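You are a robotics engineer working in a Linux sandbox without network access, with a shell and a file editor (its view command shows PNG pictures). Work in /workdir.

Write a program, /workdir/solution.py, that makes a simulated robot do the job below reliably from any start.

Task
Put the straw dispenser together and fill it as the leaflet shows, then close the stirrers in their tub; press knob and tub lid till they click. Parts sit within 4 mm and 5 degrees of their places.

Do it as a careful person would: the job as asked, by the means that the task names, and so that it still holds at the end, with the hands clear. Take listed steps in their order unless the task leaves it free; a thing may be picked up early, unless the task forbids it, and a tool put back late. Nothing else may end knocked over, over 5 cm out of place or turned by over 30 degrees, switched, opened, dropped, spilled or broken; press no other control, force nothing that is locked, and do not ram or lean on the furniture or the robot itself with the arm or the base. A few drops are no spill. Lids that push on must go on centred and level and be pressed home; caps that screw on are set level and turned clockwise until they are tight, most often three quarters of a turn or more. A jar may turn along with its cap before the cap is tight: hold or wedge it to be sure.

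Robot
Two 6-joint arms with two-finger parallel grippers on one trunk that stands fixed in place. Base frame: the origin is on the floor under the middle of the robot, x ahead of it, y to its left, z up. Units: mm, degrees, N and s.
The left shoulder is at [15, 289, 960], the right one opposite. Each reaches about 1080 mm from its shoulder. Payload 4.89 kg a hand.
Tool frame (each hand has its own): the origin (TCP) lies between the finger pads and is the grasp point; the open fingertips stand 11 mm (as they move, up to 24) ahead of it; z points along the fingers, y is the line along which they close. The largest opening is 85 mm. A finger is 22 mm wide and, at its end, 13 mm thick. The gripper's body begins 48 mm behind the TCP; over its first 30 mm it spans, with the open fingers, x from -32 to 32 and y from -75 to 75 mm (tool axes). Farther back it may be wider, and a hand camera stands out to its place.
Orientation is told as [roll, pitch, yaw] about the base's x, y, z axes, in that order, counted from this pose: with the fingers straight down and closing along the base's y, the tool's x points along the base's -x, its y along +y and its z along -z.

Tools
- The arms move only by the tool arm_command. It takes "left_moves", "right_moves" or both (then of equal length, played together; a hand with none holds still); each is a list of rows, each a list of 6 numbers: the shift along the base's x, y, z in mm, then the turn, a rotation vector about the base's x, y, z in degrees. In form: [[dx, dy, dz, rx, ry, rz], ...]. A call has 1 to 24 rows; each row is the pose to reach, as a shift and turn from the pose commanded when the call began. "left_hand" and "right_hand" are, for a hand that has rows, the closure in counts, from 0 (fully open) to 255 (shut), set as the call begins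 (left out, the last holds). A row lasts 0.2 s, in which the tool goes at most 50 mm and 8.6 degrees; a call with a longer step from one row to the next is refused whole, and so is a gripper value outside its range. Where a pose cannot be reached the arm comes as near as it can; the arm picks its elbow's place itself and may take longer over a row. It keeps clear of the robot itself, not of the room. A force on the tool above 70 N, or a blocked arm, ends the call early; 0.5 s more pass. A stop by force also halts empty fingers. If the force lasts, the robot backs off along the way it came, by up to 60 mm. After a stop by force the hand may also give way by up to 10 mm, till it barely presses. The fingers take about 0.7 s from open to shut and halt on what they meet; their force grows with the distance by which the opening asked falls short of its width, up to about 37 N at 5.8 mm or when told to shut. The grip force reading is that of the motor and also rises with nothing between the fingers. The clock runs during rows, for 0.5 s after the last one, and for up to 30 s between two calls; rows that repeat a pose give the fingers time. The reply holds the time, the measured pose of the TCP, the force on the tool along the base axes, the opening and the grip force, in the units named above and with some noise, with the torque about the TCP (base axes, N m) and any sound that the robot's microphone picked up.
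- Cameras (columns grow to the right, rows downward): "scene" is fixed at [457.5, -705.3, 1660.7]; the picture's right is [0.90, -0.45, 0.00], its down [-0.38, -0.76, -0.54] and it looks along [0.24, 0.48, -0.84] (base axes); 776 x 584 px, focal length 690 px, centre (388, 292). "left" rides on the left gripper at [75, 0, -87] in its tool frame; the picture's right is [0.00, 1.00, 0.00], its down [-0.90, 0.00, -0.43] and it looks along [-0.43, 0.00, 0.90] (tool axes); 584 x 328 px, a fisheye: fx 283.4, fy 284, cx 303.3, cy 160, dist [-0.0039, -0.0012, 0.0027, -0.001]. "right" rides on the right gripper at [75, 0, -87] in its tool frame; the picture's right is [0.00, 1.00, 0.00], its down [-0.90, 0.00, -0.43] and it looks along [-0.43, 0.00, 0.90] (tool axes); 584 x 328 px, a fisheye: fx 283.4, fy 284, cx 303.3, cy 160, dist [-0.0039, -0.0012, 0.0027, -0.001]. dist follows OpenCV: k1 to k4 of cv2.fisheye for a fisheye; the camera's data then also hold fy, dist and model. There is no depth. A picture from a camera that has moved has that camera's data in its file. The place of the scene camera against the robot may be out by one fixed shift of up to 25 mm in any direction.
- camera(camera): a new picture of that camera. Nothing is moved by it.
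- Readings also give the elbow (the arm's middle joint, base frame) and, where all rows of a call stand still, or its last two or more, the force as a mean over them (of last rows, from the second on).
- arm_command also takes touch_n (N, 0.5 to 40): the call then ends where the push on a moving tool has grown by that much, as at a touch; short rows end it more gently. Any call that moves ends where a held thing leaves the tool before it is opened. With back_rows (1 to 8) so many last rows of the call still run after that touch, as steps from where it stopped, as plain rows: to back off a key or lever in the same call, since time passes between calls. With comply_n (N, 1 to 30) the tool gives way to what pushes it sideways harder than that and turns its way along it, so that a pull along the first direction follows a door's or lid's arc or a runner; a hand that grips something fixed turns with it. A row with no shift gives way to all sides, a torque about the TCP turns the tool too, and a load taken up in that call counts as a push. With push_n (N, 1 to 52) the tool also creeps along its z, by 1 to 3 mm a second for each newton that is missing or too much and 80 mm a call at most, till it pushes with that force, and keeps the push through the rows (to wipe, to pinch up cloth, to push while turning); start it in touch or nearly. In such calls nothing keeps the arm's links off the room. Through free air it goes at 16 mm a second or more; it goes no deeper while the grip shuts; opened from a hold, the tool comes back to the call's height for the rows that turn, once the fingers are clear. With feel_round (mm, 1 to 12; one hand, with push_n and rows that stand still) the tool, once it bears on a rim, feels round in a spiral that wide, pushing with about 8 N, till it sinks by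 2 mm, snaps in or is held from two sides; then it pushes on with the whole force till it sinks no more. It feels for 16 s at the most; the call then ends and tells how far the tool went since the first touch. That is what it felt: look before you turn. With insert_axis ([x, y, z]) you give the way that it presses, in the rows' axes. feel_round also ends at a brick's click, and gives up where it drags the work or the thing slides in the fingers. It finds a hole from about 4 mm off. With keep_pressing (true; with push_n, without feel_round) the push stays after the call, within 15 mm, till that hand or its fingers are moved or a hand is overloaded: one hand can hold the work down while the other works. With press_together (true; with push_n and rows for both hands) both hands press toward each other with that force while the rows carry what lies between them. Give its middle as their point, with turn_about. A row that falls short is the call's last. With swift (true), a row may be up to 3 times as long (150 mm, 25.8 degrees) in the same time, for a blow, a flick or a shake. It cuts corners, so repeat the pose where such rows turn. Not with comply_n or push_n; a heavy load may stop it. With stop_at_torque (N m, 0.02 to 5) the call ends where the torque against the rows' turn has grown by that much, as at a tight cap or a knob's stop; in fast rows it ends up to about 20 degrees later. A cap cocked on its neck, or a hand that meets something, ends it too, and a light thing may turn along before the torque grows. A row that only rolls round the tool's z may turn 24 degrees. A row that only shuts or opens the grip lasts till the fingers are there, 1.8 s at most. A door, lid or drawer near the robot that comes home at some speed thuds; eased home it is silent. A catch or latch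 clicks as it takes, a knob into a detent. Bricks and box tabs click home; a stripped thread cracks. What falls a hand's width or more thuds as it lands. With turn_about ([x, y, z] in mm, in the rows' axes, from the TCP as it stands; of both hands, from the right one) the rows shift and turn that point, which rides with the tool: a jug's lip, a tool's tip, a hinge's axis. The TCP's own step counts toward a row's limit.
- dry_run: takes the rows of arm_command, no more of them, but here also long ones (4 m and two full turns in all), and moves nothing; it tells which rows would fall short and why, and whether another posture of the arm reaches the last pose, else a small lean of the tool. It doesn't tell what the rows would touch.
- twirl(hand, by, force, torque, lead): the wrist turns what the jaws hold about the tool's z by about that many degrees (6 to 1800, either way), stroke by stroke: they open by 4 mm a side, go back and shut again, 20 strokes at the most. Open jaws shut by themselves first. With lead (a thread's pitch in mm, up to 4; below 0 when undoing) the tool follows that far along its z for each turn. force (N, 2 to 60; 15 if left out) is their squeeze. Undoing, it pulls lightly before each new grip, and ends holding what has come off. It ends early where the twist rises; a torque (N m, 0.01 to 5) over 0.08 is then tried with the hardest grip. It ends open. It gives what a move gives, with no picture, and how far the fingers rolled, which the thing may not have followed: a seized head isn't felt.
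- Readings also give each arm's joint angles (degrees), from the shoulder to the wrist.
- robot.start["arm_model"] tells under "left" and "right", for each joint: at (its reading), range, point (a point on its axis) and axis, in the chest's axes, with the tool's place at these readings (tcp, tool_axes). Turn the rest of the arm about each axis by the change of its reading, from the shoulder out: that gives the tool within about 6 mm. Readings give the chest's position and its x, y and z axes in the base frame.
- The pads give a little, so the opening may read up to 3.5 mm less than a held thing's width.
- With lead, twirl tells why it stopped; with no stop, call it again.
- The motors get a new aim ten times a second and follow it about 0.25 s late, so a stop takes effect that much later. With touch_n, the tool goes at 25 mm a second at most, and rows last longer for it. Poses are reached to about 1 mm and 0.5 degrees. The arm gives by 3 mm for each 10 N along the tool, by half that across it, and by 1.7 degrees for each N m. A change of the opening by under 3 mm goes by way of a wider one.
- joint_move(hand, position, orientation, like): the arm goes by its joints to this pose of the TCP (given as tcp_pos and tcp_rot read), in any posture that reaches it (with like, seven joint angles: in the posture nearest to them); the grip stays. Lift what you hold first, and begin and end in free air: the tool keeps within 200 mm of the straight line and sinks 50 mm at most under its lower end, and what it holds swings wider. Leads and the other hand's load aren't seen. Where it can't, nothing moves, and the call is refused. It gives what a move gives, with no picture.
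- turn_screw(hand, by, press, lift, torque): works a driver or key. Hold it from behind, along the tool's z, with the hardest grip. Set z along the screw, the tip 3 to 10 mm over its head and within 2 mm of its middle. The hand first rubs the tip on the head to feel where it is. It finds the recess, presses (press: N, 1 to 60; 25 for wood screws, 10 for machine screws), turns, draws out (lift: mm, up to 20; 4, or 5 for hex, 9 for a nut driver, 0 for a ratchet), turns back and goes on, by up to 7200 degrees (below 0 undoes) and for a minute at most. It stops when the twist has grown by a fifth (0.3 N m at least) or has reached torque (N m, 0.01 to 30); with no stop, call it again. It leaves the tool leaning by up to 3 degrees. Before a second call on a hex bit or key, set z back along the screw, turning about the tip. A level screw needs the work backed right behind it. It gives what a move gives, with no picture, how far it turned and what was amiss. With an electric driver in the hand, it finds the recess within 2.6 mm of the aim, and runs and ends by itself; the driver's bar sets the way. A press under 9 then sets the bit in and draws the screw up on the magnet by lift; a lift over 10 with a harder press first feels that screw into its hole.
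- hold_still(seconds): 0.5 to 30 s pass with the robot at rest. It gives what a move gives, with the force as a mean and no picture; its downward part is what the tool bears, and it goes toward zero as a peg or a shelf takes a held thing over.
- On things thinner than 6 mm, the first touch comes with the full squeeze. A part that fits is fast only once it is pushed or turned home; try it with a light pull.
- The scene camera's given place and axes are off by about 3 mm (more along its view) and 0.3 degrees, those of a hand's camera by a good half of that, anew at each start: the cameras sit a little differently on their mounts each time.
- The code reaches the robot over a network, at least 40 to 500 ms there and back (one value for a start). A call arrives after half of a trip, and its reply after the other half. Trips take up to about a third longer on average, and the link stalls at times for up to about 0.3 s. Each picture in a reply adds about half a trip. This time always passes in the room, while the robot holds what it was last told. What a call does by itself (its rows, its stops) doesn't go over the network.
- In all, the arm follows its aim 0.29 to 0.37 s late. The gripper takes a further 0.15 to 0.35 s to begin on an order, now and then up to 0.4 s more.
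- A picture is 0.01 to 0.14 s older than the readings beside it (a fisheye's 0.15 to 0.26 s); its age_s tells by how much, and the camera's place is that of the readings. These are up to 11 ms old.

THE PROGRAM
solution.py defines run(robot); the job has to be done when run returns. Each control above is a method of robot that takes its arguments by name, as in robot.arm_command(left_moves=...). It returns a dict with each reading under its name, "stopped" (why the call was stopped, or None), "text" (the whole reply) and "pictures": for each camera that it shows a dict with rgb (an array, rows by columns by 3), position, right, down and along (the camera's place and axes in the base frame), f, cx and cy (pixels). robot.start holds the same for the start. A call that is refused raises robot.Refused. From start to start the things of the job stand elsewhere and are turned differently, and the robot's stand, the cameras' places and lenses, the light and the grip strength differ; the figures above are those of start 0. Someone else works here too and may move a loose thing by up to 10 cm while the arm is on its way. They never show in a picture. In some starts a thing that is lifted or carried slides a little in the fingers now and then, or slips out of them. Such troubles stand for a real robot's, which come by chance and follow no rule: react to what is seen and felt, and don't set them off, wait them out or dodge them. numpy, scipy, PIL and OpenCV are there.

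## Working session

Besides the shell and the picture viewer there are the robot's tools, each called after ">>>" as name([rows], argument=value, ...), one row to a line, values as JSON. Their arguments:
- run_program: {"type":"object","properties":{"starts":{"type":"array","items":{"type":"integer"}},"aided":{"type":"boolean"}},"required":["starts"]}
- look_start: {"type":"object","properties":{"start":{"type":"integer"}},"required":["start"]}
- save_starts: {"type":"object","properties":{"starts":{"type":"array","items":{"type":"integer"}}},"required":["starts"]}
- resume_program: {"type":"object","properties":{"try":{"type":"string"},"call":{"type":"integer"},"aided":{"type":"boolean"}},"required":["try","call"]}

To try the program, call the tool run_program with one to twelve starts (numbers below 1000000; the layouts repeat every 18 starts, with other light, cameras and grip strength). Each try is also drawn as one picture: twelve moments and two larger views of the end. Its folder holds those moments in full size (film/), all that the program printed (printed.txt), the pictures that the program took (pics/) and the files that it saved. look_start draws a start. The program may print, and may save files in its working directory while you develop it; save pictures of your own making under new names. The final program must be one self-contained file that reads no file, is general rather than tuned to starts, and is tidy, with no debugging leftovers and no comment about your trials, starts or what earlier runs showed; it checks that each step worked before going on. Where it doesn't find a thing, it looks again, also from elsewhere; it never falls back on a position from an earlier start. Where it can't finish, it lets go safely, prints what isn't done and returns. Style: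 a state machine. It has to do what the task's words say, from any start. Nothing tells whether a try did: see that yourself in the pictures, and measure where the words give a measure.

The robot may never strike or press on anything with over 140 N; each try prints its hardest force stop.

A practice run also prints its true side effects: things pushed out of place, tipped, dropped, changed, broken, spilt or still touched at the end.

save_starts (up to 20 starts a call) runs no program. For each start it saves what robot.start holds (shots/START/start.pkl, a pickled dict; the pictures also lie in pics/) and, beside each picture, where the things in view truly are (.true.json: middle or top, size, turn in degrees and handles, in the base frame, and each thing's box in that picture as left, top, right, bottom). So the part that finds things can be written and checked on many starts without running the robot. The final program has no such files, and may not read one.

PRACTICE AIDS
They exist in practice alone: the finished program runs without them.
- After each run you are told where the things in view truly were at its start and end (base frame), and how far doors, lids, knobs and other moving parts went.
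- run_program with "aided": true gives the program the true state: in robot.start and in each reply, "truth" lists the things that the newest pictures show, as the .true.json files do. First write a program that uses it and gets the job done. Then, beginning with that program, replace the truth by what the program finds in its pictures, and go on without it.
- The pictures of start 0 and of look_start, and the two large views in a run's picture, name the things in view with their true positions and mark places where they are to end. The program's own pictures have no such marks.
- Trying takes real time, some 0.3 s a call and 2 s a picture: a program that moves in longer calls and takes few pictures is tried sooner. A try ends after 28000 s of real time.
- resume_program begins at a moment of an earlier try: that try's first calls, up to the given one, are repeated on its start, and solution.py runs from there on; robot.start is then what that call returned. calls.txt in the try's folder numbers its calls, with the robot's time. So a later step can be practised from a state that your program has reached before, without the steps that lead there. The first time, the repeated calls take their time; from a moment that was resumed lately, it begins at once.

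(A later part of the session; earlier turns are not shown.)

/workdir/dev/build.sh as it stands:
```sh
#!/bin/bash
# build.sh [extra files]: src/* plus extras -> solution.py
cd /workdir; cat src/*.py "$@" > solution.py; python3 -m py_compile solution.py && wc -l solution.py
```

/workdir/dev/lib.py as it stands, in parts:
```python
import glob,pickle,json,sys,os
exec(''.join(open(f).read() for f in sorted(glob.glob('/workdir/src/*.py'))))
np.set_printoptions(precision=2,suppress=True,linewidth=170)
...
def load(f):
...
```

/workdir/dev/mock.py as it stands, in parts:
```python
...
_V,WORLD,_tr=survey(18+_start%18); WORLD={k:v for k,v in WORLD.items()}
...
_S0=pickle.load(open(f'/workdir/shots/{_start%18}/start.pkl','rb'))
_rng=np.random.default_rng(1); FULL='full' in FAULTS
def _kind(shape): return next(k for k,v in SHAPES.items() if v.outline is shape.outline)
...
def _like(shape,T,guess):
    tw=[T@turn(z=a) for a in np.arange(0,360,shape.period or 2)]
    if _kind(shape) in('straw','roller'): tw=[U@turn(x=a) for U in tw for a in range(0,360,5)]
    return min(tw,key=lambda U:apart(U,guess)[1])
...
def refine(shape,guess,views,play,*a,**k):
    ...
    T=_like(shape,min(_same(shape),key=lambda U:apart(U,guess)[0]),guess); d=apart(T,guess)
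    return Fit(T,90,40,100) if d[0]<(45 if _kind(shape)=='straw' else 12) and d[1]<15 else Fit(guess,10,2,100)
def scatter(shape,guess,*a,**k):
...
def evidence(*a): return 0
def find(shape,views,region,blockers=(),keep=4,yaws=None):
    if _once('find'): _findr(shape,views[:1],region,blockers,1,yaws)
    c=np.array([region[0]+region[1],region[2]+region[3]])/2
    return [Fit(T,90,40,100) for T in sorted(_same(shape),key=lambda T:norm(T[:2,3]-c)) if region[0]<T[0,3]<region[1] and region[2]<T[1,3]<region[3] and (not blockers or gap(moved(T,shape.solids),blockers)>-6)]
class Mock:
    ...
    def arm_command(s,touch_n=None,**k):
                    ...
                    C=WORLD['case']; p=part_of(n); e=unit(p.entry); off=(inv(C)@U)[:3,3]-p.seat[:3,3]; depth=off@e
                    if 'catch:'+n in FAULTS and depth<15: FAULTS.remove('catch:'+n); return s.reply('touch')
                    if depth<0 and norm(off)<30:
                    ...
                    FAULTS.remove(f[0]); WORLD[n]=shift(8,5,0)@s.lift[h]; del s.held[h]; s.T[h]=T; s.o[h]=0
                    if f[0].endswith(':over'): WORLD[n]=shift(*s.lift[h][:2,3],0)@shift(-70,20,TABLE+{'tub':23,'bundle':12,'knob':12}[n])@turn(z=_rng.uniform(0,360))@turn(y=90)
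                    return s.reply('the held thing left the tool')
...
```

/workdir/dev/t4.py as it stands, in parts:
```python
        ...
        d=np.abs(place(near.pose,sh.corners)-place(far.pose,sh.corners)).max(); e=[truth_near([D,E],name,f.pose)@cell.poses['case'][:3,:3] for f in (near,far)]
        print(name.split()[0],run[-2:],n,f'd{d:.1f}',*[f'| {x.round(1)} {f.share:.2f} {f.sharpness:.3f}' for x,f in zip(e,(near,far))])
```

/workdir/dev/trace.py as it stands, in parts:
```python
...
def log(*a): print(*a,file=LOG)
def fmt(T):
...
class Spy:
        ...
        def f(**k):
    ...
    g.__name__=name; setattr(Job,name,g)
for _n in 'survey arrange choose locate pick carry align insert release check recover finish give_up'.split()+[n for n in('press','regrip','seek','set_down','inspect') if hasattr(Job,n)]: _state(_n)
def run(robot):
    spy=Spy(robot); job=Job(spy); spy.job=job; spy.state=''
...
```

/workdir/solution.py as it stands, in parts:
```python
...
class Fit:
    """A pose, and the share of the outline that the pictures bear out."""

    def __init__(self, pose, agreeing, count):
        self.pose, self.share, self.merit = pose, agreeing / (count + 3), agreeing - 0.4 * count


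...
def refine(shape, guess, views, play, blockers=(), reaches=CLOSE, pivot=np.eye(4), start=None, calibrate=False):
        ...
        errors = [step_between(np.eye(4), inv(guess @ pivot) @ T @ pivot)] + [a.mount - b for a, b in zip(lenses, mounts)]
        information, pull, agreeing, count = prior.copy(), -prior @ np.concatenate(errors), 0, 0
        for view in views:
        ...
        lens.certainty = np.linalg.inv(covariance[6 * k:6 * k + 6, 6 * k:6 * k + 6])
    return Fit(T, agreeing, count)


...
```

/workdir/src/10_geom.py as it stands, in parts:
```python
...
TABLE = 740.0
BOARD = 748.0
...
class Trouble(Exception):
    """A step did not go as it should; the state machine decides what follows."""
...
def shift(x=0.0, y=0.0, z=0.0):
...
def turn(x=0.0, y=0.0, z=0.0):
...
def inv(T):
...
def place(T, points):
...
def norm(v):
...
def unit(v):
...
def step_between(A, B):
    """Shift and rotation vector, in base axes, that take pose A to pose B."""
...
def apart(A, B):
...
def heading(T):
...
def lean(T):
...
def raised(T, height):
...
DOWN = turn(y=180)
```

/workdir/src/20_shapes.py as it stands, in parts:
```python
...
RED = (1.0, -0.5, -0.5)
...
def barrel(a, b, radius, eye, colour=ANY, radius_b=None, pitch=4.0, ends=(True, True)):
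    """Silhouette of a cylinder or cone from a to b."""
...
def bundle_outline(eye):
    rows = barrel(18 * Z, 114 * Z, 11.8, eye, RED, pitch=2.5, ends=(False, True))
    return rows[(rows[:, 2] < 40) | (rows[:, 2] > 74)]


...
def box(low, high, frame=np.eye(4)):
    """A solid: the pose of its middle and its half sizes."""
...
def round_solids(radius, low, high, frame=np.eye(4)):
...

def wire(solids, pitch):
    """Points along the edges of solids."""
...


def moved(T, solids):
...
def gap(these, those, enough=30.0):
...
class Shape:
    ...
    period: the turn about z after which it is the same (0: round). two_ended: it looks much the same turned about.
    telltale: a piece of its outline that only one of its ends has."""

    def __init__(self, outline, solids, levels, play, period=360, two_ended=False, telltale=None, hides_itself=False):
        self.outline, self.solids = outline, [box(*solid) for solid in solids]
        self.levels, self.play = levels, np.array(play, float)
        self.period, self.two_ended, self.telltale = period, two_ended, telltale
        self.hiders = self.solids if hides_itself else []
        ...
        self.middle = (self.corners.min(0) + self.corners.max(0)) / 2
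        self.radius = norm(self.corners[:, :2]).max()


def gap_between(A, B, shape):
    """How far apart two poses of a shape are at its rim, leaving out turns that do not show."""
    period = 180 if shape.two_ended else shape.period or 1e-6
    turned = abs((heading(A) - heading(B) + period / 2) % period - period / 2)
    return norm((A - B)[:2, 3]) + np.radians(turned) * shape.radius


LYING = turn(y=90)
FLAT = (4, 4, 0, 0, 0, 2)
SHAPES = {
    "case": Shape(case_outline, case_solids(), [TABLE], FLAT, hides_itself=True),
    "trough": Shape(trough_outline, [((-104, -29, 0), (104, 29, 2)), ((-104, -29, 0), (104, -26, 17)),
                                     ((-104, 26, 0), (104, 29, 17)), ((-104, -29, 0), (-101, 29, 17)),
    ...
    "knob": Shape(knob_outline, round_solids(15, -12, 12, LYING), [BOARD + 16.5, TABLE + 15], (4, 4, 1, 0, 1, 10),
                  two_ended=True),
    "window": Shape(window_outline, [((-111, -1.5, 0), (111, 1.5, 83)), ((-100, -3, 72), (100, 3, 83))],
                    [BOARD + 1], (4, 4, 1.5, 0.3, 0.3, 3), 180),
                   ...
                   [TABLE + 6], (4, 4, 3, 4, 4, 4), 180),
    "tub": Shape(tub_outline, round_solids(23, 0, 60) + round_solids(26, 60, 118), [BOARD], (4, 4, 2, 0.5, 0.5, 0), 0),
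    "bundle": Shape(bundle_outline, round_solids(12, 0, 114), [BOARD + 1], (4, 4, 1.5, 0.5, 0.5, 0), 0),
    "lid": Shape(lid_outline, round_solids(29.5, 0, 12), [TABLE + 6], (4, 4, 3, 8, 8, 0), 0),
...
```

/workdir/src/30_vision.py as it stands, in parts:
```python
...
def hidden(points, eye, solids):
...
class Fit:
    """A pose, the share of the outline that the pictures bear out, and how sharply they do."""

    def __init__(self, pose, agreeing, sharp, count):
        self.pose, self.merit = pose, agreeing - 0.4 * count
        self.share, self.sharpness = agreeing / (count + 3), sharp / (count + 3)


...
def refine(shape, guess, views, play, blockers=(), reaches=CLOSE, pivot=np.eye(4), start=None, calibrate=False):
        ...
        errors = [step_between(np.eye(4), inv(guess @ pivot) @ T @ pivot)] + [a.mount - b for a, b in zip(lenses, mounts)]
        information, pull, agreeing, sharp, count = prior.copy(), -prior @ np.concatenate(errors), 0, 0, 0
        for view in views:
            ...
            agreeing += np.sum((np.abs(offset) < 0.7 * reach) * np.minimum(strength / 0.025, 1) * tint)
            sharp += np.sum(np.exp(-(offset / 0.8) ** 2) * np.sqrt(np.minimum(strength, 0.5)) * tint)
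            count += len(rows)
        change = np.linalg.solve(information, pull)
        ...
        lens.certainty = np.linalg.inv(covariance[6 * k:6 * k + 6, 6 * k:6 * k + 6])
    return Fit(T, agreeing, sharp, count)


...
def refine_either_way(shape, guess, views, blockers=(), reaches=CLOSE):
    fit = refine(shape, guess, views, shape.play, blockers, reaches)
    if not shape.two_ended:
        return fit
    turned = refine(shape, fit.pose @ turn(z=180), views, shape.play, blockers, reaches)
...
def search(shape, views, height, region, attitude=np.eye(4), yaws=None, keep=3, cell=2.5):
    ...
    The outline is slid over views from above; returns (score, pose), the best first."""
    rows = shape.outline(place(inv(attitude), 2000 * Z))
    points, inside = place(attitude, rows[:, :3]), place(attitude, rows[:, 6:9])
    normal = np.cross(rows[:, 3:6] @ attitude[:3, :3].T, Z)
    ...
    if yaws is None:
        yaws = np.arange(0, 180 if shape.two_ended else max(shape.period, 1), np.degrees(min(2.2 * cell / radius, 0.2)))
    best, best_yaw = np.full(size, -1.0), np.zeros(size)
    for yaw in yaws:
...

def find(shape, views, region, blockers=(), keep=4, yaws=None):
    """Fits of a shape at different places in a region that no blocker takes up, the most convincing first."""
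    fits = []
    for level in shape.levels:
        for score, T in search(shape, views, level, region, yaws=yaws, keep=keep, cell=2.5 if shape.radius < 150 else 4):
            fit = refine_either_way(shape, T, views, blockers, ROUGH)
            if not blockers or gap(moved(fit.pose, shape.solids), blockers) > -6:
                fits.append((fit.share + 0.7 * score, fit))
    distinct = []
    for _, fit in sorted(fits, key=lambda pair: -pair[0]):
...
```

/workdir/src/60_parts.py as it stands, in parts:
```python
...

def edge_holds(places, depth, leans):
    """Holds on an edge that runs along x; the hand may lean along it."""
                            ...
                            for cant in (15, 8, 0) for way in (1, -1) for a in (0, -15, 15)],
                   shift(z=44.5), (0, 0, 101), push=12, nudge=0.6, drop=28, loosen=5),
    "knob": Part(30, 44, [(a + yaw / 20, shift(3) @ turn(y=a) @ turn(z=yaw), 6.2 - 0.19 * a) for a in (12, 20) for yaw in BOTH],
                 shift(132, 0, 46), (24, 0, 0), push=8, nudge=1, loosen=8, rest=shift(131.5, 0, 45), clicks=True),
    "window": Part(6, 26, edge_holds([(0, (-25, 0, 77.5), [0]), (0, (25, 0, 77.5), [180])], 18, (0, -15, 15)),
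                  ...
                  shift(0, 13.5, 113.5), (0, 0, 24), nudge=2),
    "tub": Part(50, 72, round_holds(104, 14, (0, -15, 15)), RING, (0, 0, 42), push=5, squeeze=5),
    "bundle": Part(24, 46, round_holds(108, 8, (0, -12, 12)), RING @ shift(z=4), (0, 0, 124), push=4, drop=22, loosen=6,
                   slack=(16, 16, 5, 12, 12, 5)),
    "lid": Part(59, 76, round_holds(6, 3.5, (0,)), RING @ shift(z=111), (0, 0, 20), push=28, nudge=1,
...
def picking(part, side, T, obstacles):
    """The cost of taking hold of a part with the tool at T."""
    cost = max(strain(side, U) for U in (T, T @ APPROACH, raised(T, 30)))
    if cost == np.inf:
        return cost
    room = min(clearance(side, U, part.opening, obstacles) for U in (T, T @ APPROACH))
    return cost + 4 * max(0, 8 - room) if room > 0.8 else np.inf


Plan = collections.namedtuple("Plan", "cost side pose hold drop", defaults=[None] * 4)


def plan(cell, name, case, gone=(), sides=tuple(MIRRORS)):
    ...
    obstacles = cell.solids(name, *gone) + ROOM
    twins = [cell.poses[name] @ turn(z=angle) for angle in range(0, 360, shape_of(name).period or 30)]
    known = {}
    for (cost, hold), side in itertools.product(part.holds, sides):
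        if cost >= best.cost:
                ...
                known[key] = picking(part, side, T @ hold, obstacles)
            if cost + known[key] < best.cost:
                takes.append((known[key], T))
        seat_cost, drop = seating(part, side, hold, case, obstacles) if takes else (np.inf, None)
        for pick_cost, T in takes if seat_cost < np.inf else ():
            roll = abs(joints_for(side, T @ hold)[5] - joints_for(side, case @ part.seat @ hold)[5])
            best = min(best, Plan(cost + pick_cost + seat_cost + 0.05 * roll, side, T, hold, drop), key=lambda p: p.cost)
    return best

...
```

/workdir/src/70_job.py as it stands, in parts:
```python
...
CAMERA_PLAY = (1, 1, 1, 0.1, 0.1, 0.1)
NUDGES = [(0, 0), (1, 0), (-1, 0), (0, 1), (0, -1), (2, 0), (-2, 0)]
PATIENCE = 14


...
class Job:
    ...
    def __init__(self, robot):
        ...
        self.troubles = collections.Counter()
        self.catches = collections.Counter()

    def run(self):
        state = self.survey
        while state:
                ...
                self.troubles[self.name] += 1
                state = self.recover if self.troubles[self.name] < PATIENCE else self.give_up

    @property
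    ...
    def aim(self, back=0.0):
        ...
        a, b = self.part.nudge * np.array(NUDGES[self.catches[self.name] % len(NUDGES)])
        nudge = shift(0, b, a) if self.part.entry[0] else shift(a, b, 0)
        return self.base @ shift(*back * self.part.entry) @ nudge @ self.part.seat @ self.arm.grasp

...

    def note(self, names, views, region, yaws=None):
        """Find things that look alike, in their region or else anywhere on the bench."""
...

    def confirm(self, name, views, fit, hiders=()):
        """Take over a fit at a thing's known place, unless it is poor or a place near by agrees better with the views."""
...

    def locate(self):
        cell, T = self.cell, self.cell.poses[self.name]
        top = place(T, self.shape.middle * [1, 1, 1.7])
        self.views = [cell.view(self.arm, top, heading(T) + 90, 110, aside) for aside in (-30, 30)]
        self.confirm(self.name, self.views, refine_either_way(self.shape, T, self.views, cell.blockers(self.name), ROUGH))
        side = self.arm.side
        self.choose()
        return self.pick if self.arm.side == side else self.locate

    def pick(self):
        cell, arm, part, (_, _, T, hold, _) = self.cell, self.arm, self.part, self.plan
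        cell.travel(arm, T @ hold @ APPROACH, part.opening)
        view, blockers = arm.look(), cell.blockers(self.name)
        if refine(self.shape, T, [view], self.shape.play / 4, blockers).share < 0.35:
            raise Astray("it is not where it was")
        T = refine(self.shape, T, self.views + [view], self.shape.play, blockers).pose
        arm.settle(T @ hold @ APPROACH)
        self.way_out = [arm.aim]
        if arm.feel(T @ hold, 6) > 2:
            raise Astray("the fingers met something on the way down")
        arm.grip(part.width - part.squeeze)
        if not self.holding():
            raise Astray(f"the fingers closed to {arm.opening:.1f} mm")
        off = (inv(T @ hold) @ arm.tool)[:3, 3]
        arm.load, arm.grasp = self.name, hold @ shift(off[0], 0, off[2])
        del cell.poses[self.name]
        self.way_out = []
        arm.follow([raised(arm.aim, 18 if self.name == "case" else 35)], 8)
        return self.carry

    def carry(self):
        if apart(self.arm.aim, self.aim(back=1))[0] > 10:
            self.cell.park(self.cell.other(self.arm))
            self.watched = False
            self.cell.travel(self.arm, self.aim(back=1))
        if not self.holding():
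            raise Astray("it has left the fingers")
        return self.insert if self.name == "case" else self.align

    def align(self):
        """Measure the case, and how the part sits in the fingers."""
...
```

View /workdir/v/a.png

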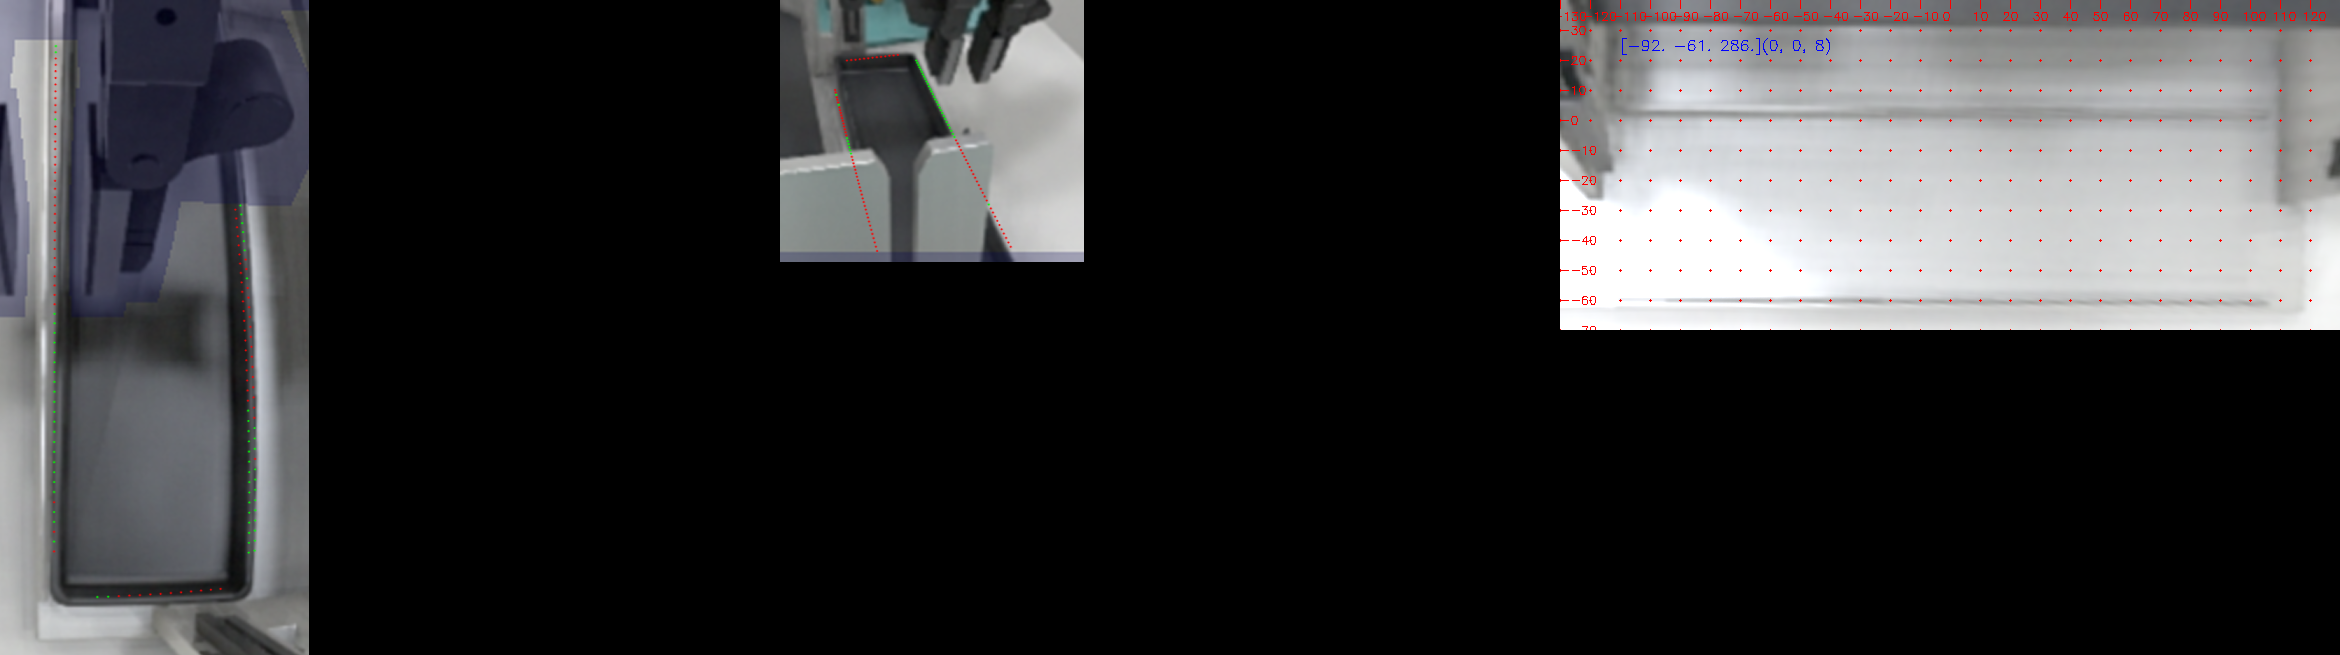

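```bash
cd /workdir && grep -rh "mean" runs/01*_start*/printed.txt runs/00*/printed.txt runs/*/calls.txt 2>/dev/null | head -3 | cut -c1-200; python3 - <<'E'
def edit(p,*pairs):
    p='/workdir/src/'+p; s=open(p).read()
    for a,b in pairs:
        assert s.count(a)==1,(p,a,s.count(a)); s=s.replace(a,b)
    open(p,'w').write(s)
edit('20_shapes.py',
('''def wire(solids, pitch):''','''def tube_solids(radius, low, high):
    return [((radius - 3, -0.4 * radius, low), (radius, 0.4 * radius, high), turn(z=angle)) for angle in range(0, 360, 45)]


def wire(solids, pitch):'''),
('''    telltale: a piece of its outline that only one of its ends has."""

    def __init__(self, outline, solids, levels, play, period=360, two_ended=False, telltale=None, hides_itself=False):
        self.outline, self.solids = outline, [box(*solid) for solid in solids]
        self.levels, self.play = levels, np.array(play, float)
''','''    telltale: a piece of its outline that only one of its ends has. fallen: attitude, level and play once toppled."""

    def __init__(self, outline, solids, levels, play, period=360, two_ended=False, telltale=None, hides_itself=False,
                 fallen=None):
        self.outline, self.solids = outline, [box(*solid) for solid in solids]
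        self.levels, self.play, self.fallen = levels, np.array(play, float), fallen
'''),
('''        self.radius = norm(self.corners[:, :2]).max()
''','''        self.radius = norm(self.corners[:, :2]).max()

    def toppled(self, T):
        return self.fallen is not None and lean(T) > 45

    def play_at(self, T):
        return np.array(self.fallen[2], float) if self.toppled(T) else self.play

    def twins(self, T):
        """The poses in which it takes up the same room and serves as well."""
        if self.toppled(T) and self.period:
            return [T @ turn(x=angle) for angle in range(0, 360, 30)]
        ways = [T, T @ shift(*2 * self.middle) @ turn(y=180)] if self.toppled(T) and self.radius < 15 else [T]
        return [U @ turn(z=angle) for U in ways for angle in range(0, 360, self.period or 30)]
'''),
('''                  two_ended=True),
    "window"''','''                  two_ended=True, fallen=(turn(y=-90), TABLE + 16, (3, 4, 4, 0, 1, 1))),
    "window"'''),
('''round_solids(23, 0, 60) + round_solids(26, 60, 118), [BOARD], (4, 4, 2, 0.5, 0.5, 0), 0),''',
 '''round_solids(23, 0, 60) + tube_solids(25, 60, 118), [BOARD], (4, 4, 2, 0.5, 0.5, 0), 0,
                 fallen=(turn(y=87.5), TABLE + 25, (3, 4, 4, 4, 2, 0))),'''),
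('''[BOARD + 1], (4, 4, 1.5, 0.5, 0.5, 0), 0),''','''[BOARD + 1], (4, 4, 1.5, 0.5, 0.5, 0), 0,
                    fallen=(LYING, TABLE + 16, (3, 4, 4, 4, 2, 0))),'''),
('''    rows = barrel(18 * Z, 114 * Z, 11.8, eye, RED, pitch=2.5, ends=(False, True))
''','''    lying = abs(unit(eye - 57 * Z)[2]) < 0.45
    rows = barrel((0 if lying else 18) * Z, 114 * Z, 11.8, eye, RED, pitch=2.5, ends=(lying, True))
'''))
edit('30_vision.py',
('''    """A pose, the share of the outline that the pictures bear out, and how sharply they do."""

    def __init__(self, pose, agreeing, sharp, count):
        self.pose, self.merit = pose, agreeing - 0.4 * count
        self.share, self.sharpness = agreeing / (count + 3), sharp / (count + 3)
''','''    """A pose, and the share of the outline that the pictures bear out."""

    def __init__(self, pose, agreeing, count):
        self.pose, self.share, self.merit = pose, agreeing / (count + 3), agreeing - 0.4 * count
'''),
("agreeing, sharp, count = prior.copy(), -prior @ np.concatenate(errors), 0, 0, 0","agreeing, count = prior.copy(), -prior @ np.concatenate(errors), 0, 0"),
("            sharp += np.sum(np.exp(-(offset / 0.8) ** 2) * np.sqrt(np.minimum(strength, 0.5)) * tint)\n",""),
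("Fit(T, agreeing, sharp, count)","Fit(T, agreeing, count)"),
('''    fit = refine(shape, guess, views, shape.play, blockers, reaches)
    if not shape.two_ended:
''','''    fit = refine(shape, guess, views, shape.play_at(guess), blockers, reaches)
    if not shape.two_ended or shape.toppled(guess):
'''),
('''    rows = shape.outline(place(inv(attitude), 2000 * Z))
''','''    eye = place(inv(attitude), 2000 * Z)
    rows = shape.outline(eye)
    rows = rows[~hidden(rows[:, :3], eye, shape.hiders)]
'''),
('''        yaws = np.arange(0, 180 if shape.two_ended else max(shape.period, 1), np.degrees(min(2.2 * cell / radius, 0.2)))
''','''        period = 360 if shape.toppled(attitude) else 180 if shape.two_ended else max(shape.period, 1)
        yaws = np.arange(0, period, np.degrees(min(2.2 * cell / radius, 0.2)))
'''),
('''def find(shape, views, region, blockers=(), keep=4, yaws=None):
    """Fits of a shape at different places in a region that no blocker takes up, the most convincing first."""
    fits = []
    for level in shape.levels:
        for score, T in search(shape, views, level, region, yaws=yaws, keep=keep, cell=2.5 if shape.radius < 150 else 4):
            fit = refine_either_way(shape, T, views, blockers, ROUGH)
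            if not blockers or gap(moved(fit.pose, shape.solids), blockers) > -6:
                fits.append((fit.share + 0.7 * score, fit))
''','''def find(shape, views, region, blockers=(), keep=4, yaws=None, hints=(), fallen=False):
    """Fits of a shape at different places in a region that no blocker takes up, the most convincing first."""
    postures = [(np.eye(4), level) for level in shape.levels] + ([shape.fallen[:2]] if fallen and shape.fallen else [])
    guesses, fits = [(0.2, T) for T in hints], []
    for attitude, level in postures:
        guesses += search(shape, views, level, region, attitude, yaws, keep, 2.5 if shape.radius < 150 else 4)
    for score, T in guesses:
        fit = refine_either_way(shape, T, views, blockers, ROUGH)
        if not blockers or gap(moved(fit.pose, shape.solids), blockers) > -6:
            fits.append((fit.share + 0.7 * score, fit))
'''))
edit('60_parts.py',
('''[(a + yaw / 20, shift(3) @ turn(y=a) @ turn(z=yaw), 6.2 - 0.19 * a) for a in (12, 20) for yaw in BOTH],
                 shift(132, 0, 46), (24, 0, 0),''','''[(a + yaw / 20, shift(3) @ turn(y=a) @ turn(z=yaw), depth)
                          for a, depth in ((12, 3.9), (20, 2.4), (50, 3)) for yaw in BOTH],
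                 shift(132, 0, 46), (24, 0, 0),'''),
('''round_holds(104, 14, (0, -15, 15)), RING, (0, 0, 42), push=5, squeeze=5),''','''round_holds(104, 14, (0, -15, 15)) + round_holds(98, 8, (-40, 40, -55, 55)), RING, (0, 0, 42),
                push=5, squeeze=5),'''),
('''round_holds(108, 8, (0, -12, 12)), RING @ shift(z=4), (0, 0, 124), push=4, drop=22, loosen=6,
                   slack=(16, 16, 5, 12, 12, 5)),''','''round_holds(108, 8, (0, -12, 12)) + round_holds(102, 2.5, (-45, 45, -58, 58)),
                   RING @ shift(z=4), (0, 0, 124), push=4, drop=34, loosen=6, slack=(16, 16, 5, 12, 12, 5)),'''),
("shift(z=44.5), (0, 0, 101), push=12, nudge=0.6, drop=28, loosen=5),","shift(z=44.5), (0, 0, 101), push=12, nudge=0.4, drop=28, loosen=5),"),
('''    """The cost of taking hold of a part with the tool at T."""
    cost = max(strain(side, U) for U in (T, T @ APPROACH, raised(T, 30)))
    if cost == np.inf:
        return cost
    room = min(clearance(side, U, part.opening, obstacles) for U in (T, T @ APPROACH))
    return cost + 4 * max(0, 8 - room) if room > 0.8 else np.inf


Plan = collections.namedtuple("Plan", "cost side pose hold drop", defaults=[None] * 4)
''','''    """The cost of taking hold of a part with the tool at T, and how far the fingers can open there."""
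    cost = max(strain(side, U) for U in (T, T @ APPROACH, raised(T, 30)))
    for narrow, opening in enumerate((part.opening, part.width + 8, part.width + 4.5)) if cost < np.inf else ():
        room = min(clearance(side, U, opening, obstacles) for U in (T, T @ APPROACH))
        if room > 0.8 - 0.5 * narrow:
            return cost + 4 * max(0, 8 - room) + 40 * narrow, opening
        if room < -0.5 * (opening - part.width):
            break
    return np.inf, None


Plan = collections.namedtuple("Plan", "cost side pose hold opening drop", defaults=[None] * 5)
'''),
('''    twins = [cell.poses[name] @ turn(z=angle) for angle in range(0, 360, shape_of(name).period or 30)]
    known = {}
''','''    twins, known = shape_of(name).twins(cell.poses[name]), {}
'''),
('''            if cost + known[key] < best.cost:
                takes.append((known[key], T))
''','''            if cost + known[key][0] < best.cost:
                takes.append((T, *known[key]))
'''),
('''        for pick_cost, T in takes if''','''        for T, pick_cost, opening in takes if'''),
('''            best = min(best, Plan(cost + pick_cost + seat_cost + 0.05 * roll, side, T, hold, drop), key=lambda p: p.cost)
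''','''            total = cost + pick_cost + seat_cost + 0.05 * roll + 0.5 * lean(T @ hold @ DOWN) * shape_of(name).toppled(T)
            best = min(best, Plan(total, side, T, hold, opening, drop), key=lambda option: option.cost)
'''))
E
sed -i 's/Fit(T,90,40,100)/Fit(T,90,100)/g; s/Fit(guess,10,2,100)/Fit(guess,10,100)/' dev/mock.py; sed -i 's/ {f.sharpness:.3f}//' dev/t4.py; grep -n "mean" dev/*.py | cut -c1-140 | grep -v "np.mean\|\.mean(" | head
```

```text
left_mean force: [0.15, 0.02, 0.1]
left_mean force: [0.14, -0.14, -0.14]
left_mean force: [0.12, 0.07, 0.07]
dev/base.py:72:    ex=[l for l in r['text'].split('\n') if not any(k in l for k in KNOWN) and not l.startswith(('left' if h=='right' else 'r
dev/trace.py:10:KNOWN=('tcp_pos','tcp_rot','ft_force','wrist_torque','opening:','finger_force','joint angles','elbow','chest','joints allow'
dev/x1.py:21:KNOWN=('tcp_pos','tcp_rot','ft_force','wrist_torque','opening','finger_force','joint angles','elbow','chest','joints allow','me
```

```bash
cd /workdir && cat > dev/ed.py <<'E'
def edit(p,*pairs):
    p='/workdir/src/'+p; s=open(p).read()
    for a,b in pairs:
        assert s.count(a)==1,(p,a,s.count(a)); s=s.replace(a,b)
    open(p,'w').write(s)
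def between(p,a,b,new):
    p='/workdir/src/'+p; s=open(p).read(); i=s.index(a); j=s.index(b,i) if b else len(s); open(p,'w').write(s[:i]+new+s[j:])
E
python3 - <<'E'
exec(open('/workdir/dev/ed.py').read())
edit('20_shapes.py',
('''    lying = abs(unit(eye - 57 * Z)[2]) < 0.45
    rows = barrel((0 if lying else 18) * Z, 114 * Z, 11.8, eye, RED, pitch=2.5, ends=(lying, True))
''','''    abeam = abs(unit(eye - 57 * Z)[2]) < 0.45
    rows = barrel((0 if abeam else 18) * Z, 114 * Z, 11.8, eye, RED, pitch=2.5, ends=(abeam, True))
'''),
('''    telltale: a piece of its outline that only one of its ends has. fallen: attitude, level and play once toppled."""''',
'''    telltale: a piece of its outline that only one of its ends has. fallen: attitude, level and play once toppled.
    reversible: either end may then be taken for its top."""'''),
("                 fallen=None):","                 fallen=None, reversible=False):"),
("self.levels, self.play, self.fallen = levels, np.array(play, float), fallen","self.levels, self.play, self.fallen, self.reversible = levels, np.array(play, float), fallen, reversible"),
("if self.toppled(T) and self.radius < 15 else","if self.toppled(T) and self.reversible else"),
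("fallen=(LYING, TABLE + 16, (3, 4, 4, 4, 2, 0))),","fallen=(LYING, TABLE + 16, (3, 4, 4, 4, 2, 0)), reversible=True),"))
edit('70_job.py',
("NUDGES = [(0, 0), (1, 0), (-1, 0), (0, 1), (0, -1), (2, 0), (-2, 0)]\nPATIENCE = 14\n","NUDGES = [(0, 0), (1, 0), (0, 1), (0, -1), (-1, 0)]\nPATIENCE = 16               # troubles with one part before giving up\nSURVEYS = 6                 # and looks over the whole table for it\n"),
('''        self.catches = collections.Counter()
''','''        self.catches = collections.Counter()
        self.surveys = collections.Counter()
        self.away = 1               # along the case, away from the end of a long part that caught last
'''),
('''                state = self.recover if self.troubles[self.name] < PATIENCE else self.give_up
''','''                state = self.recover if self.troubles[self.name] < PATIENCE else self.give_up
'''),
('''        nudge = shift(0, b, a) if self.part.entry[0] else shift(a, b, 0)
''','''        nudge = shift(0, b, a) if self.part.entry[0] else shift(self.away * a, min(b, 1), 0)
'''))
between('70_job.py','    def note(self','    def confirm(self','''    def note(self, names, views, region, before, yaws=None):
        """Find things that look alike: in their region, or else anywhere on the bench and perhaps toppled."""
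        cell, names, best = self.cell, [name for name in names if name not in self.cell.fitted], []
        hints = [before[name] for name in names if name in before]
        for where in (region, BENCH) if names else ():
            shape = cell.shape(names[0])
            fits = find(shape, views, where, cell.blockers(*names), len(names) + 3, yaws, hints, where is BENCH)[:len(names)]
            if len(fits) == len(names) and (not best or fits[-1].share > best[-1].share + 0.05):
                best = fits
            if best and best[-1].share > (0.7 if shape.radius < 150 else 0.45):
                break
        if names and not (best and best[-1].share > 0.4):
            raise Astray(f"the {names[0].split()[0]} is not to be seen")
        cell.poses.update(zip(names, sorted((fit.pose for fit in best), key=lambda T: T[0, 3])))

    def survey(self):
        """Look over the whole table, from other places each time, and closer where a part was last seen."""
        cell, views, aside = self.cell, [], 35 * self.surveys[self.name] % 90
        self.surveys[self.name] += 1
        if self.surveys[self.name] > SURVEYS:
            return self.give_up
        for side, lookouts in LOOKOUTS.items():
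            arm = cell.arms[side]
            cell.park(cell.other(arm))
            for x, y, tilt in lookouts:
                cell.travel(arm, shift(x - aside, y + aside, 1080) @ turn(y=-tilt) @ DOWN, 85)
                views.append(arm.look())
        if self.name in cell.poses:
            spot = np.r_[cell.poses[self.name][:2, 3], TABLE]
            views += [cell.view(self.arm, spot + offset, 0, 240) for offset in ((-50, -40, 0), (50, 0, 0), (-30, 60, 0))]
        before, cell.poses = cell.poses, {}
        try:
            self.note(BOARDS, views, BENCH, before)
            cell.poses.update(zip(BOARDS, sorted((cell.poses[name] for name in BOARDS), key=lambda T: T[1, 3])))
            middle = (cell.poses[BOARDS[0]] + cell.poses[BOARDS[1]]) / 2
            self.note(["case"], views, around(middle, 230), before)
            self.note(["leaflet"], views, around(shift(x=290) @ middle, 170), before, range(-10, 11))
            for board, kit in zip(BOARDS, KITS):
                for names in kit:
                    self.note(names, views, around(cell.poses[board], 230, 60), before)
        finally:
            cell.poses = before | cell.poses
        self.surveyed = True
        return self.arrange

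''')
between('70_job.py','    def locate(self','def run(robot)','''    def locate(self):
        cell, T = self.cell, self.cell.poses[self.name]
        top = place(T, self.shape.middle * (1 if self.shape.toppled(T) else np.array([1, 1, 1.7])))
        self.views = [cell.view(self.arm, top, heading(T) + 90, 110, aside) for aside in (-30, 30)]
        self.confirm(self.name, self.views, refine_either_way(self.shape, T, self.views, cell.blockers(self.name), ROUGH))
        side = self.arm.side
        self.choose()
        return self.pick if self.arm.side == side else self.locate

    def pick(self):
        cell, arm, part, T, hold = self.cell, self.arm, self.part, self.plan.pose, self.plan.hold
        cell.travel(arm, T @ hold @ APPROACH, self.plan.opening)
        view, blockers, play = arm.look(), cell.blockers(self.name), self.shape.play_at(T)
        if refine(self.shape, T, [view], play / 4, blockers).share < 0.35:
            raise Astray("it is not where it was")
        T = refine(self.shape, T, self.views + [view], play, blockers).pose
        arm.settle(T @ hold @ APPROACH)
        self.way_out = [arm.aim]
        if arm.feel(T @ hold, 6) > 2:
            raise Astray("the fingers met something on the way down")
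        arm.grip(part.width - part.squeeze)
        if not self.holding():
            raise Astray(f"the fingers closed to {arm.opening:.1f} mm")
        off = (inv(T @ hold) @ arm.tool)[:3, 3]
        arm.load, arm.grasp = self.name, hold @ shift(off[0], 0, off[2])
        del cell.poses[self.name]
        self.way_out = []
        arm.follow([raised(arm.aim, 18 if self.name == "case" else 35)], 8)
        return self.carry

    def carry(self):
        if apart(self.arm.aim, self.aim(back=1))[0] > 10:
            self.cell.park(self.cell.other(self.arm))
            self.watched = False
            self.cell.travel(self.arm, self.aim(back=1))
        if not self.holding():
            raise Astray("it has left the fingers")
        return self.insert if self.name == "case" else self.align

    def align(self):
        """Measure the case, and how the part sits in the fingers."""
        cell, arm = self.cell, self.arm
        view = arm.look()
        self.watched = self.watched or cell.stand_by(arm, view, [self.aim(back=0.5), self.aim()])
        views = self.case_views(view, moved(arm.held, self.shape.solids))
        fit = track(self.shape, arm.held, views, GRIP_PLAY, GRIP_LEEWAY, cell.blockers(), arm.grasp)
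        if fit.share < 0.3:
            raise Trouble("it is not to be seen in the fingers")
        pitch = step_between(arm.held, fit.pose)[3:] @ self.base[:3, 1]
        self.away = np.sign(pitch) if abs(pitch) > 1.5 else self.away
        arm.grasp = inv(fit.pose) @ arm.tool
        if max(apart(arm.grasp, self.plan.hold)) > 5:
            cost, drop = seating(self.part, arm.side, arm.grasp, self.base, cell.solids() + ROOM)
            if cost == np.inf:
                return self.put_back
            self.plan = self.plan._replace(drop=drop)
        arm.settle(self.aim(back=1))
        return self.thread if self.name == "roller" else self.insert

    def thread(self):
        """The roller barely fits between the window's guides: dip one end in and feel for its guide first."""
        arm = self.arm
        self.way_out = [self.aim(back=1)]
        start, end = (self.base @ shift(x, 0, 126.3) @ turn(y=2.5) @ arm.grasp for x in (-2, 3))
        arm.follow([raised(start, 14), start], 4)
        touched_at = 3 - arm.feel(end, 2.5, 0.5)
        arm.grasp = shift(np.clip(touched_at, -1.5, 2) - 0.2) @ arm.grasp
        arm.follow([self.base @ shift(z=119) @ turn(y=1) @ arm.grasp], 2.5, rest=0)
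        return self.insert

    def insert(self):
        cell, arm, part = self.cell, self.arm, self.part
        self.way_out, clicks = [self.aim(back=1)], cell.clicks
        beyond = 0 if self.plan.drop or self.name in STRAWS else 2 + 0.35 * part.push
        goal = raised(self.aim(back=-beyond / norm(part.entry)), self.plan.drop)
        short = arm.feel(goal, part.push) - beyond
        if not self.holding():
            raise Astray("it has left the fingers")
        if short > 3 or part.clicks and cell.clicks == clicks:
            self.catches[self.name] += 1
            raise Trouble(f"it caught {short:.1f} mm short of its seat" if short > 3 else "it did not click")
        return self.release

    def release(self):
        arm = self.arm
        self.let_go(self.part.width + self.part.loosen)
        if self.name == "trough":
            front = -self.base[:3, 1]
            way = 11 + (self.base @ self.part.seat @ arm.grasp - arm.tool)[:3, 3] @ front
            arm.feel(shift(*way * front) @ arm.aim, 2.5, 1)
            arm.follow([shift(*-4 * front) @ arm.aim], 5)
        self.withdraw()
        return self.check

    def let_go(self, opening):
        arm = self.arm
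        if arm.force[2] > 4:
            arm.follow([arm.tool @ shift(z=-0.5)], 5)
        arm.grip(opening)
        self.cell.poses[arm.load], arm.load, self.way_out = arm.held, None, [arm.aim @ APPROACH]

    def withdraw(self):
        self.arm.follow([self.arm.aim @ APPROACH], 10, rest=2)
        self.way_out = []

    def check(self):
        """See that the part lies at its place; if it is seen elsewhere, it is taken up again."""
        cell, arm, name, part = self.cell, self.arm, self.name, self.part
        if name == "case":
            cell.poses[name] = shift(*cell.poses[name][:2, 3], TABLE) @ turn(z=heading(cell.poses[name]))
            self.todo.pop(0)
            self.gauge(arm)
            return self.choose
        views = self.case_views(arm.look())
        rest, freedom = cell.poses["case"] @ part.rest, self.shape.play > 0
        for yaw in (None, 90, 0):
            if yaw is not None:
                views.append(cell.view(arm, place(rest, self.shape.middle * [1, 1, 2]), heading(rest) + yaw, 150))
            fit = track(self.shape, rest, views, 0.3 * part.slack * freedom, part.slack * freedom, cell.blockers(name))
            seated = np.all(np.abs(step_between(np.eye(4), inv(rest) @ fit.pose)) < part.slack)
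            log("check", name, fmt(inv(rest) @ fit.pose), round(fit.share, 2))
            if seated and fit.share > 0.3:
                break
        if not part.clicks and not (seated and fit.share > 0.3):
            cell.poses[name] = fit.pose
            raise Trouble("it does not lie at its place") if fit.share > 0.45 else Astray("it is not to be seen at its place")
        del cell.poses[name]
        cell.fitted[self.todo.pop(0)] = part.rest
        return self.choose

    # ------------------------------------------------------------ trouble and the end

    def back_out(self):
        """Bring the hand back into free air, open unless it holds the part."""
        arm = self.arm
        if arm.load and not self.holding():
            self.cell.poses[arm.load], arm.load, self.surveyed = self.plan.pose, None, False
        if self.way_out:
            if not arm.load:
                arm.grip(max(self.plan.opening, arm.opening))
            way, self.way_out = self.way_out, []
            arm.follow(way, 8, rest=2)

    def recover(self):
        cell, arm = self.cell, self.arm
        self.back_out()
        if not arm.load:
            return self.choose if self.surveyed or not self.todo else self.survey
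        if self.troubles[self.name] % 5 == 0:
            return self.put_back
        if not self.surveyed and arm.load != "case":
            self.watched = False
            self.gauge(cell.other(arm))
            cell.park(cell.other(arm))
            self.surveyed = True
        return self.carry

    def put_back(self):
        """Set the load down where it was taken up, to take it anew."""
        cell, arm = self.cell, self.arm
        T = self.plan.pose @ arm.grasp
        cell.park(cell.other(arm))
        self.watched = False
        cell.travel(arm, raised(T, 18 if arm.load == "case" else 35))
        self.way_out = [arm.aim]
        arm.feel(raised(T, -4), 4)
        self.let_go(self.plan.opening)
        self.withdraw()
        cell.poses[self.name] = self.plan.pose
        return self.choose if self.surveyed else self.survey

    def put_down(self):
        """Lower the load on to whatever is under it."""
        self.arm.feel(raised(self.arm.aim, TABLE - self.arm.aim[2, 3]), 4)
        self.let_go(self.part.opening)
        self.withdraw()

    def clear_table(self):
        for arm in (self.cell.other(self.arm), self.arm):
            self.cell.park(arm)

    def finish(self):
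        self.clear_table()
        print("The dispenser is put together and filled, and the stirrer tub is closed.")

    def give_up(self):
        for step in (self.back_out, self.put_back, self.put_down, self.clear_table):
            try:
                if self.arm.load or step in (self.back_out, self.clear_table):
                    step()
            except Trouble as trouble:
                print(f"{step.__name__}: {trouble}")
        print("Not done:", ", ".join(self.todo) or "parking the arms")


''')
E
sed -i "s/for n in('press','regrip','seek','set_down','inspect')/for n in('press','thread','put_back','seek','inspect')/" dev/trace.py
sed -i 's/^def find(shape,views,region,blockers=(),keep=4,yaws=None):/def find(shape,views,region,blockers=(),keep=4,yaws=None,hints=(),fallen=False):/; s/_findr(shape,views\[:1\],region,blockers,1,yaws)/_findr(shape,views[:1],region,blockers,1,yaws,hints,fallen)/; s/if _once(.find.):/if _once(("find",fallen,bool(hints))):/; s/if region\[0\]<T\[0,3\]<region\[1\] and/if (fallen or not shape.toppled(T)) and region[0]<T[0,3]<region[1] and/' dev/mock.py
python3 - <<'E'
p='/workdir/dev/mock.py'; s=open(p).read()
s=s.replace("""    if _kind(shape) in('straw','roller'):""","""    if _kind(shape)=='bundle': tw+=[U@shift(z=114)@turn(y=180) for U in tw]
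    if _kind(shape) in('straw','roller','knob'):""").replace("'knob':12}[n])@turn(z=_rng.uniform(0,360))@turn(y=90)","'knob':20}[n])@turn(z=_rng.uniform(0,360))@turn(y=-90 if n=='knob' else 90)").replace("_rng=np.random.default_rng(1)","_rng=np.random.default_rng(_start)").replace("@shift(-70,20,TABLE+{'tub':23,'bundle':12,","@shift(-45,20,TABLE+{'tub':29,'bundle':20,").replace("if f[0].endswith(':over'): WORLD[n]=","while f[0].endswith(':over') and (lean(WORLD[n])<45 or gap(moved(WORLD[n],shape_of(n).solids),[b for m in WORLD if m!=n and 'board' not in m for b in moved(WORLD[m],shape_of(m).solids)])<3): WORLD[n]=shift(*_rng.normal(size=2)*25)@")
s=s.replace("if 'catch:'+n in FAULTS and depth<15:","if 'catch:'+n in FAULTS and depth<15 and norm(off)<30:")
open(p,'w').write(s)
E
export OMP_NUM_THREADS=1 OPENBLAS_NUM_THREADS=1; (python3 dev/mock.py 7 slip:tub:over slip:bundle:over slip:knob:over 2>&1 | uniq -c| tail -12 &  python3 dev/mock.py 13 catch:window catch:window catch:window catch:window catch:window mute:lid  2>&1 | uniq -c | tail -12; wait)
```

```text
      5 window, insert: it caught 19.4 mm short of its seat
      1    mock: let go of window at [640.0 255.0 744.5|-0.0 -0.0 -90.0]
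      5 lid, insert: it did not click
      1    mock: let go of lid at [530.0 167.0 744.0|-0.0 -0.0 -90.0]
      5 lid, insert: it did not click
      1    mock: let go of lid at [530.0 167.0 740.0|-0.0 -0.0 -90.0]
      5 lid, insert: it did not click
      1    mock: let go of lid at [530.0 167.0 736.0|0.0 -0.0 -90.0]
      1 lid, locate: no hand can take it to its seat
      1 Not done: lid
      1 start 13 cpu 36 == give_up lid n445 t747 cpu36 unwatched 0
      1 <string>:1294: UserWarning: Gimbal lock detected. Setting third angle to zero since it is not possible to uniquely determine all angles.
      1 <string>:942: UserWarning: Gimbal lock detected. Setting third angle to zero since it is not possible to uniquely determine all angles.
      1 knob, carry: the right arm was stopped: the held thing left the tool
      1 tub, carry: the left arm was stopped: the held thing left the tool
      6 tub, choose: no hand can take it to its seat
      1 Not done: tub, bundle, lid
      1 start 7 cpu 44 == give_up tub n471 t757 cpu45 unwatched 0
```

```bash
cd /workdir && cat > dev/t6.py <<'E'
exec(open('/workdir/dev/lib.py').read())
import re,warnings; warnings.simplefilter('ignore')
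rng=np.random.default_rng(0)
for name in sys.argv[1:]:
  tot=[]
  for s in range(18):
    L=[l for l in open(f'/tmp/mock{s}/trace.txt') if l.startswith('== choose '+name)]
    if not L: continue
    cell,_=load(f"/tmp/mock{s}/state_{re.search(r' n([0-9]+)',L[0])[1]}.pkl"); sh=SHAPES[name]; part=PARTS[name]; home=cell.poses[name]; ob=cell.solids(name)+ROOM; C=cell.poses['case']
    seats=[sum(seating(part,side,h,C,ob)[0]<np.inf for c,h in part.holds if lean(h@DOWN)>35) for side in MIRRORS]
    o=''
    for k in range(6):
        while True:
            T=shift(*home[:2,3]+rng.normal(size=2)*30,sh.fallen[1]+4)@turn(z=rng.uniform(0,360))@sh.fallen[0]
            if gap(moved(T,sh.solids),cell.solids(name,*BOARDS))>3: break
        cell.poses[name]=T; p=plan(cell,name,C); tot.append(p.cost<np.inf); o+=f' {heading(T) if name!="knob" else 0:4.0f}:'+(p.side[0] if p.side else '-')
    print(name,s,seats,o)
  print(np.mean(tot))
E
python3 dev/t6.py tub bundle
```

```text
tub 0 [0, np.int64(4)]    15:l  -31:- -164:l    1:l  -97:l -165:l
tub 1 [0, np.int64(16)]    10:-   -1:- -126:l   49:l  112:l  -24:-
tub 2 [np.int64(2), np.int64(14)]   116:l  141:l  -77:-   19:-   33:- -118:l
tub 3 [np.int64(4), np.int64(15)]   131:l   -2:-  -77:l    5:l  -15:-  -40:l
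tub 4 [np.int64(3), np.int64(4)]    84:l   96:l  -25:- -139:l    6:l  -26:l
tub 5 [0, np.int64(4)]    24:l  -12:l   87:l   45:l -161:l  104:l
tub 6 [np.int64(2), np.int64(16)]  -134:l -161:l   52:l   16:l   28:l -107:l
tub 7 [np.int64(14), np.int64(20)]   -49:-  155:l  -81:l  -49:-  124:l   66:l
tub 8 [0, np.int64(19)]  -120:-   51:l   60:l -158:l -171:l   -7:l
tub 9 [0, np.int64(16)]    32:l  -30:-   25:l  179:- -152:l  -13:l
tub 10 [0, np.int64(16)]   -31:-  137:l  -79:-  -44:l  -76:l  -73:l
tub 11 [np.int64(20), np.int64(4)]   150:l  147:l  -53:-  153:l -179:-  171:-
tub 12 [np.int64(2), np.int64(14)]   106:l   34:l  171:l -149:l -150:l  -67:l
tub 13 [np.int64(10), np.int64(18)]   -89:l   46:l   69:l  174:l -117:l  -20:l
tub 14 [np.int64(4), 0]     9:-  -76:-   27:-  142:-   55:-   49:-
tub 15 [0, np.int64(18)]   -36:l  -64:-   92:l -151:l   39:l   84:l
tub 16 [0, np.int64(19)]   -99:- -173:l   70:l  168:l  -31:l  143:l
tub 17 [np.int64(2), np.int64(16)]    34:l   -3:-   62:l   -6:l  -40:- -170:l
0.7222222222222222
bundle 0 [np.int64(20), np.int64(15)]    61:l -118:l -110:l -173:l   82:l   70:l
bundle 1 [np.int64(13), np.int64(30)]  -169:l  171:l  133:l  -23:l  -44:l   71:l
bundle 2 [np.int64(19), np.int64(26)]  -178:l   27:l   24:l  143:l  130:l  128:l
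bundle 3 [np.int64(19), np.int64(28)]  -159:l  109:l -140:l   -5:l   29:l   94:l
bundle 4 [np.int64(28), np.int64(17)]    66:l  -14:l  -60:r  -24:l -180:l -153:l
bundle 5 [np.int64(23), np.int64(17)]   156:l  117:l   -0:l   93:l  156:l  -79:l
bundle 6 [np.int64(13), np.int64(28)]  -177:l   53:l -155:l  146:l   97:l   54:l
bundle 8 [np.int64(13), np.int64(37)]  -168:l    8:l   80:l  150:l -121:l -151:l
bundle 9 [np.int64(11), np.int64(30)]  -148:l  116:l  -38:l  -40:l -100:l -119:l
bundle 10 [np.int64(15), np.int64(30)]   152:l  154:l -105:l  -90:l   49:l  128:l
bundle 11 [np.int64(45), np.int64(27)]    99:l   67:l -171:l  -88:l  -70:l -143:l
bundle 12 [np.int64(17), np.int64(24)]   114:l  170:l  -53:l    3:l  -11:l  171:l
bundle 13 [np.int64(31), np.int64(37)]   137:l  151:l  -18:l   10:l -152:l   88:l
bundle 14 [np.int64(23), np.int64(17)]    54:l  -50:l   55:l  -88:l  154:l -101:l
bundle 15 [np.int64(18), np.int64(30)]    72:l -158:l  168:l  -16:l  -21:l -138:l
bundle 16 [np.int64(15), np.int64(35)]    63:l   48:l -156:l   -4:l -127:l   -5:l
bundle 17 [np.int64(17), np.int64(28)]   -55:l  -82:l   49:l  117:l  116:l  -29:l
1.0
```

```bash
cd /workdir && python3 - <<'E'
exec(open('/workdir/dev/ed.py').read())
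edit('60_parts.py',
("round_holds(98, 8, (-40, 40, -55, 55)), RING, (0, 0, 42),\n                push=5, squeeze=5),","spare_holds(98, 8, (30, 45, 60, 75)), RING, (0, 0, 42),\n                push=5, squeeze=5),"),
("round_holds(102, 2.5, (-45, 45, -58, 58)),","spare_holds(102, 2.5, (45, 58)),"),
('''def edge_holds(''','''def spare_holds(height, depth, leans):
    """Slanting holds, by which a toppled part is taken up."""
    return [(100 + cost / 2, T, depth) for cost, T, _ in round_holds(height, depth, leans + tuple(-a for a in leans))]


def edge_holds('''),
("[(a + yaw / 20, shift(3)","[(a ** 2 / 16 + yaw / 20, shift(3)"))
E
python3 dev/t6.py tub | grep -E ":-|^0"; dev/build.sh dev/trace.py
```

```text
tub 4 [np.int64(2), np.int64(4)]    84:l   96:l  -25:- -139:l    6:l  -26:l
tub 8 [0, np.int64(23)]  -120:-   51:l   60:l -158:l -171:l   -7:l
tub 11 [np.int64(22), np.int64(4)]   150:l  147:l  -53:-  153:l -179:-  171:-
tub 14 [np.int64(4), 0]     9:-  -76:-   27:-  142:l   55:l   49:l
0.9259259259259259
1670 solution.py
```

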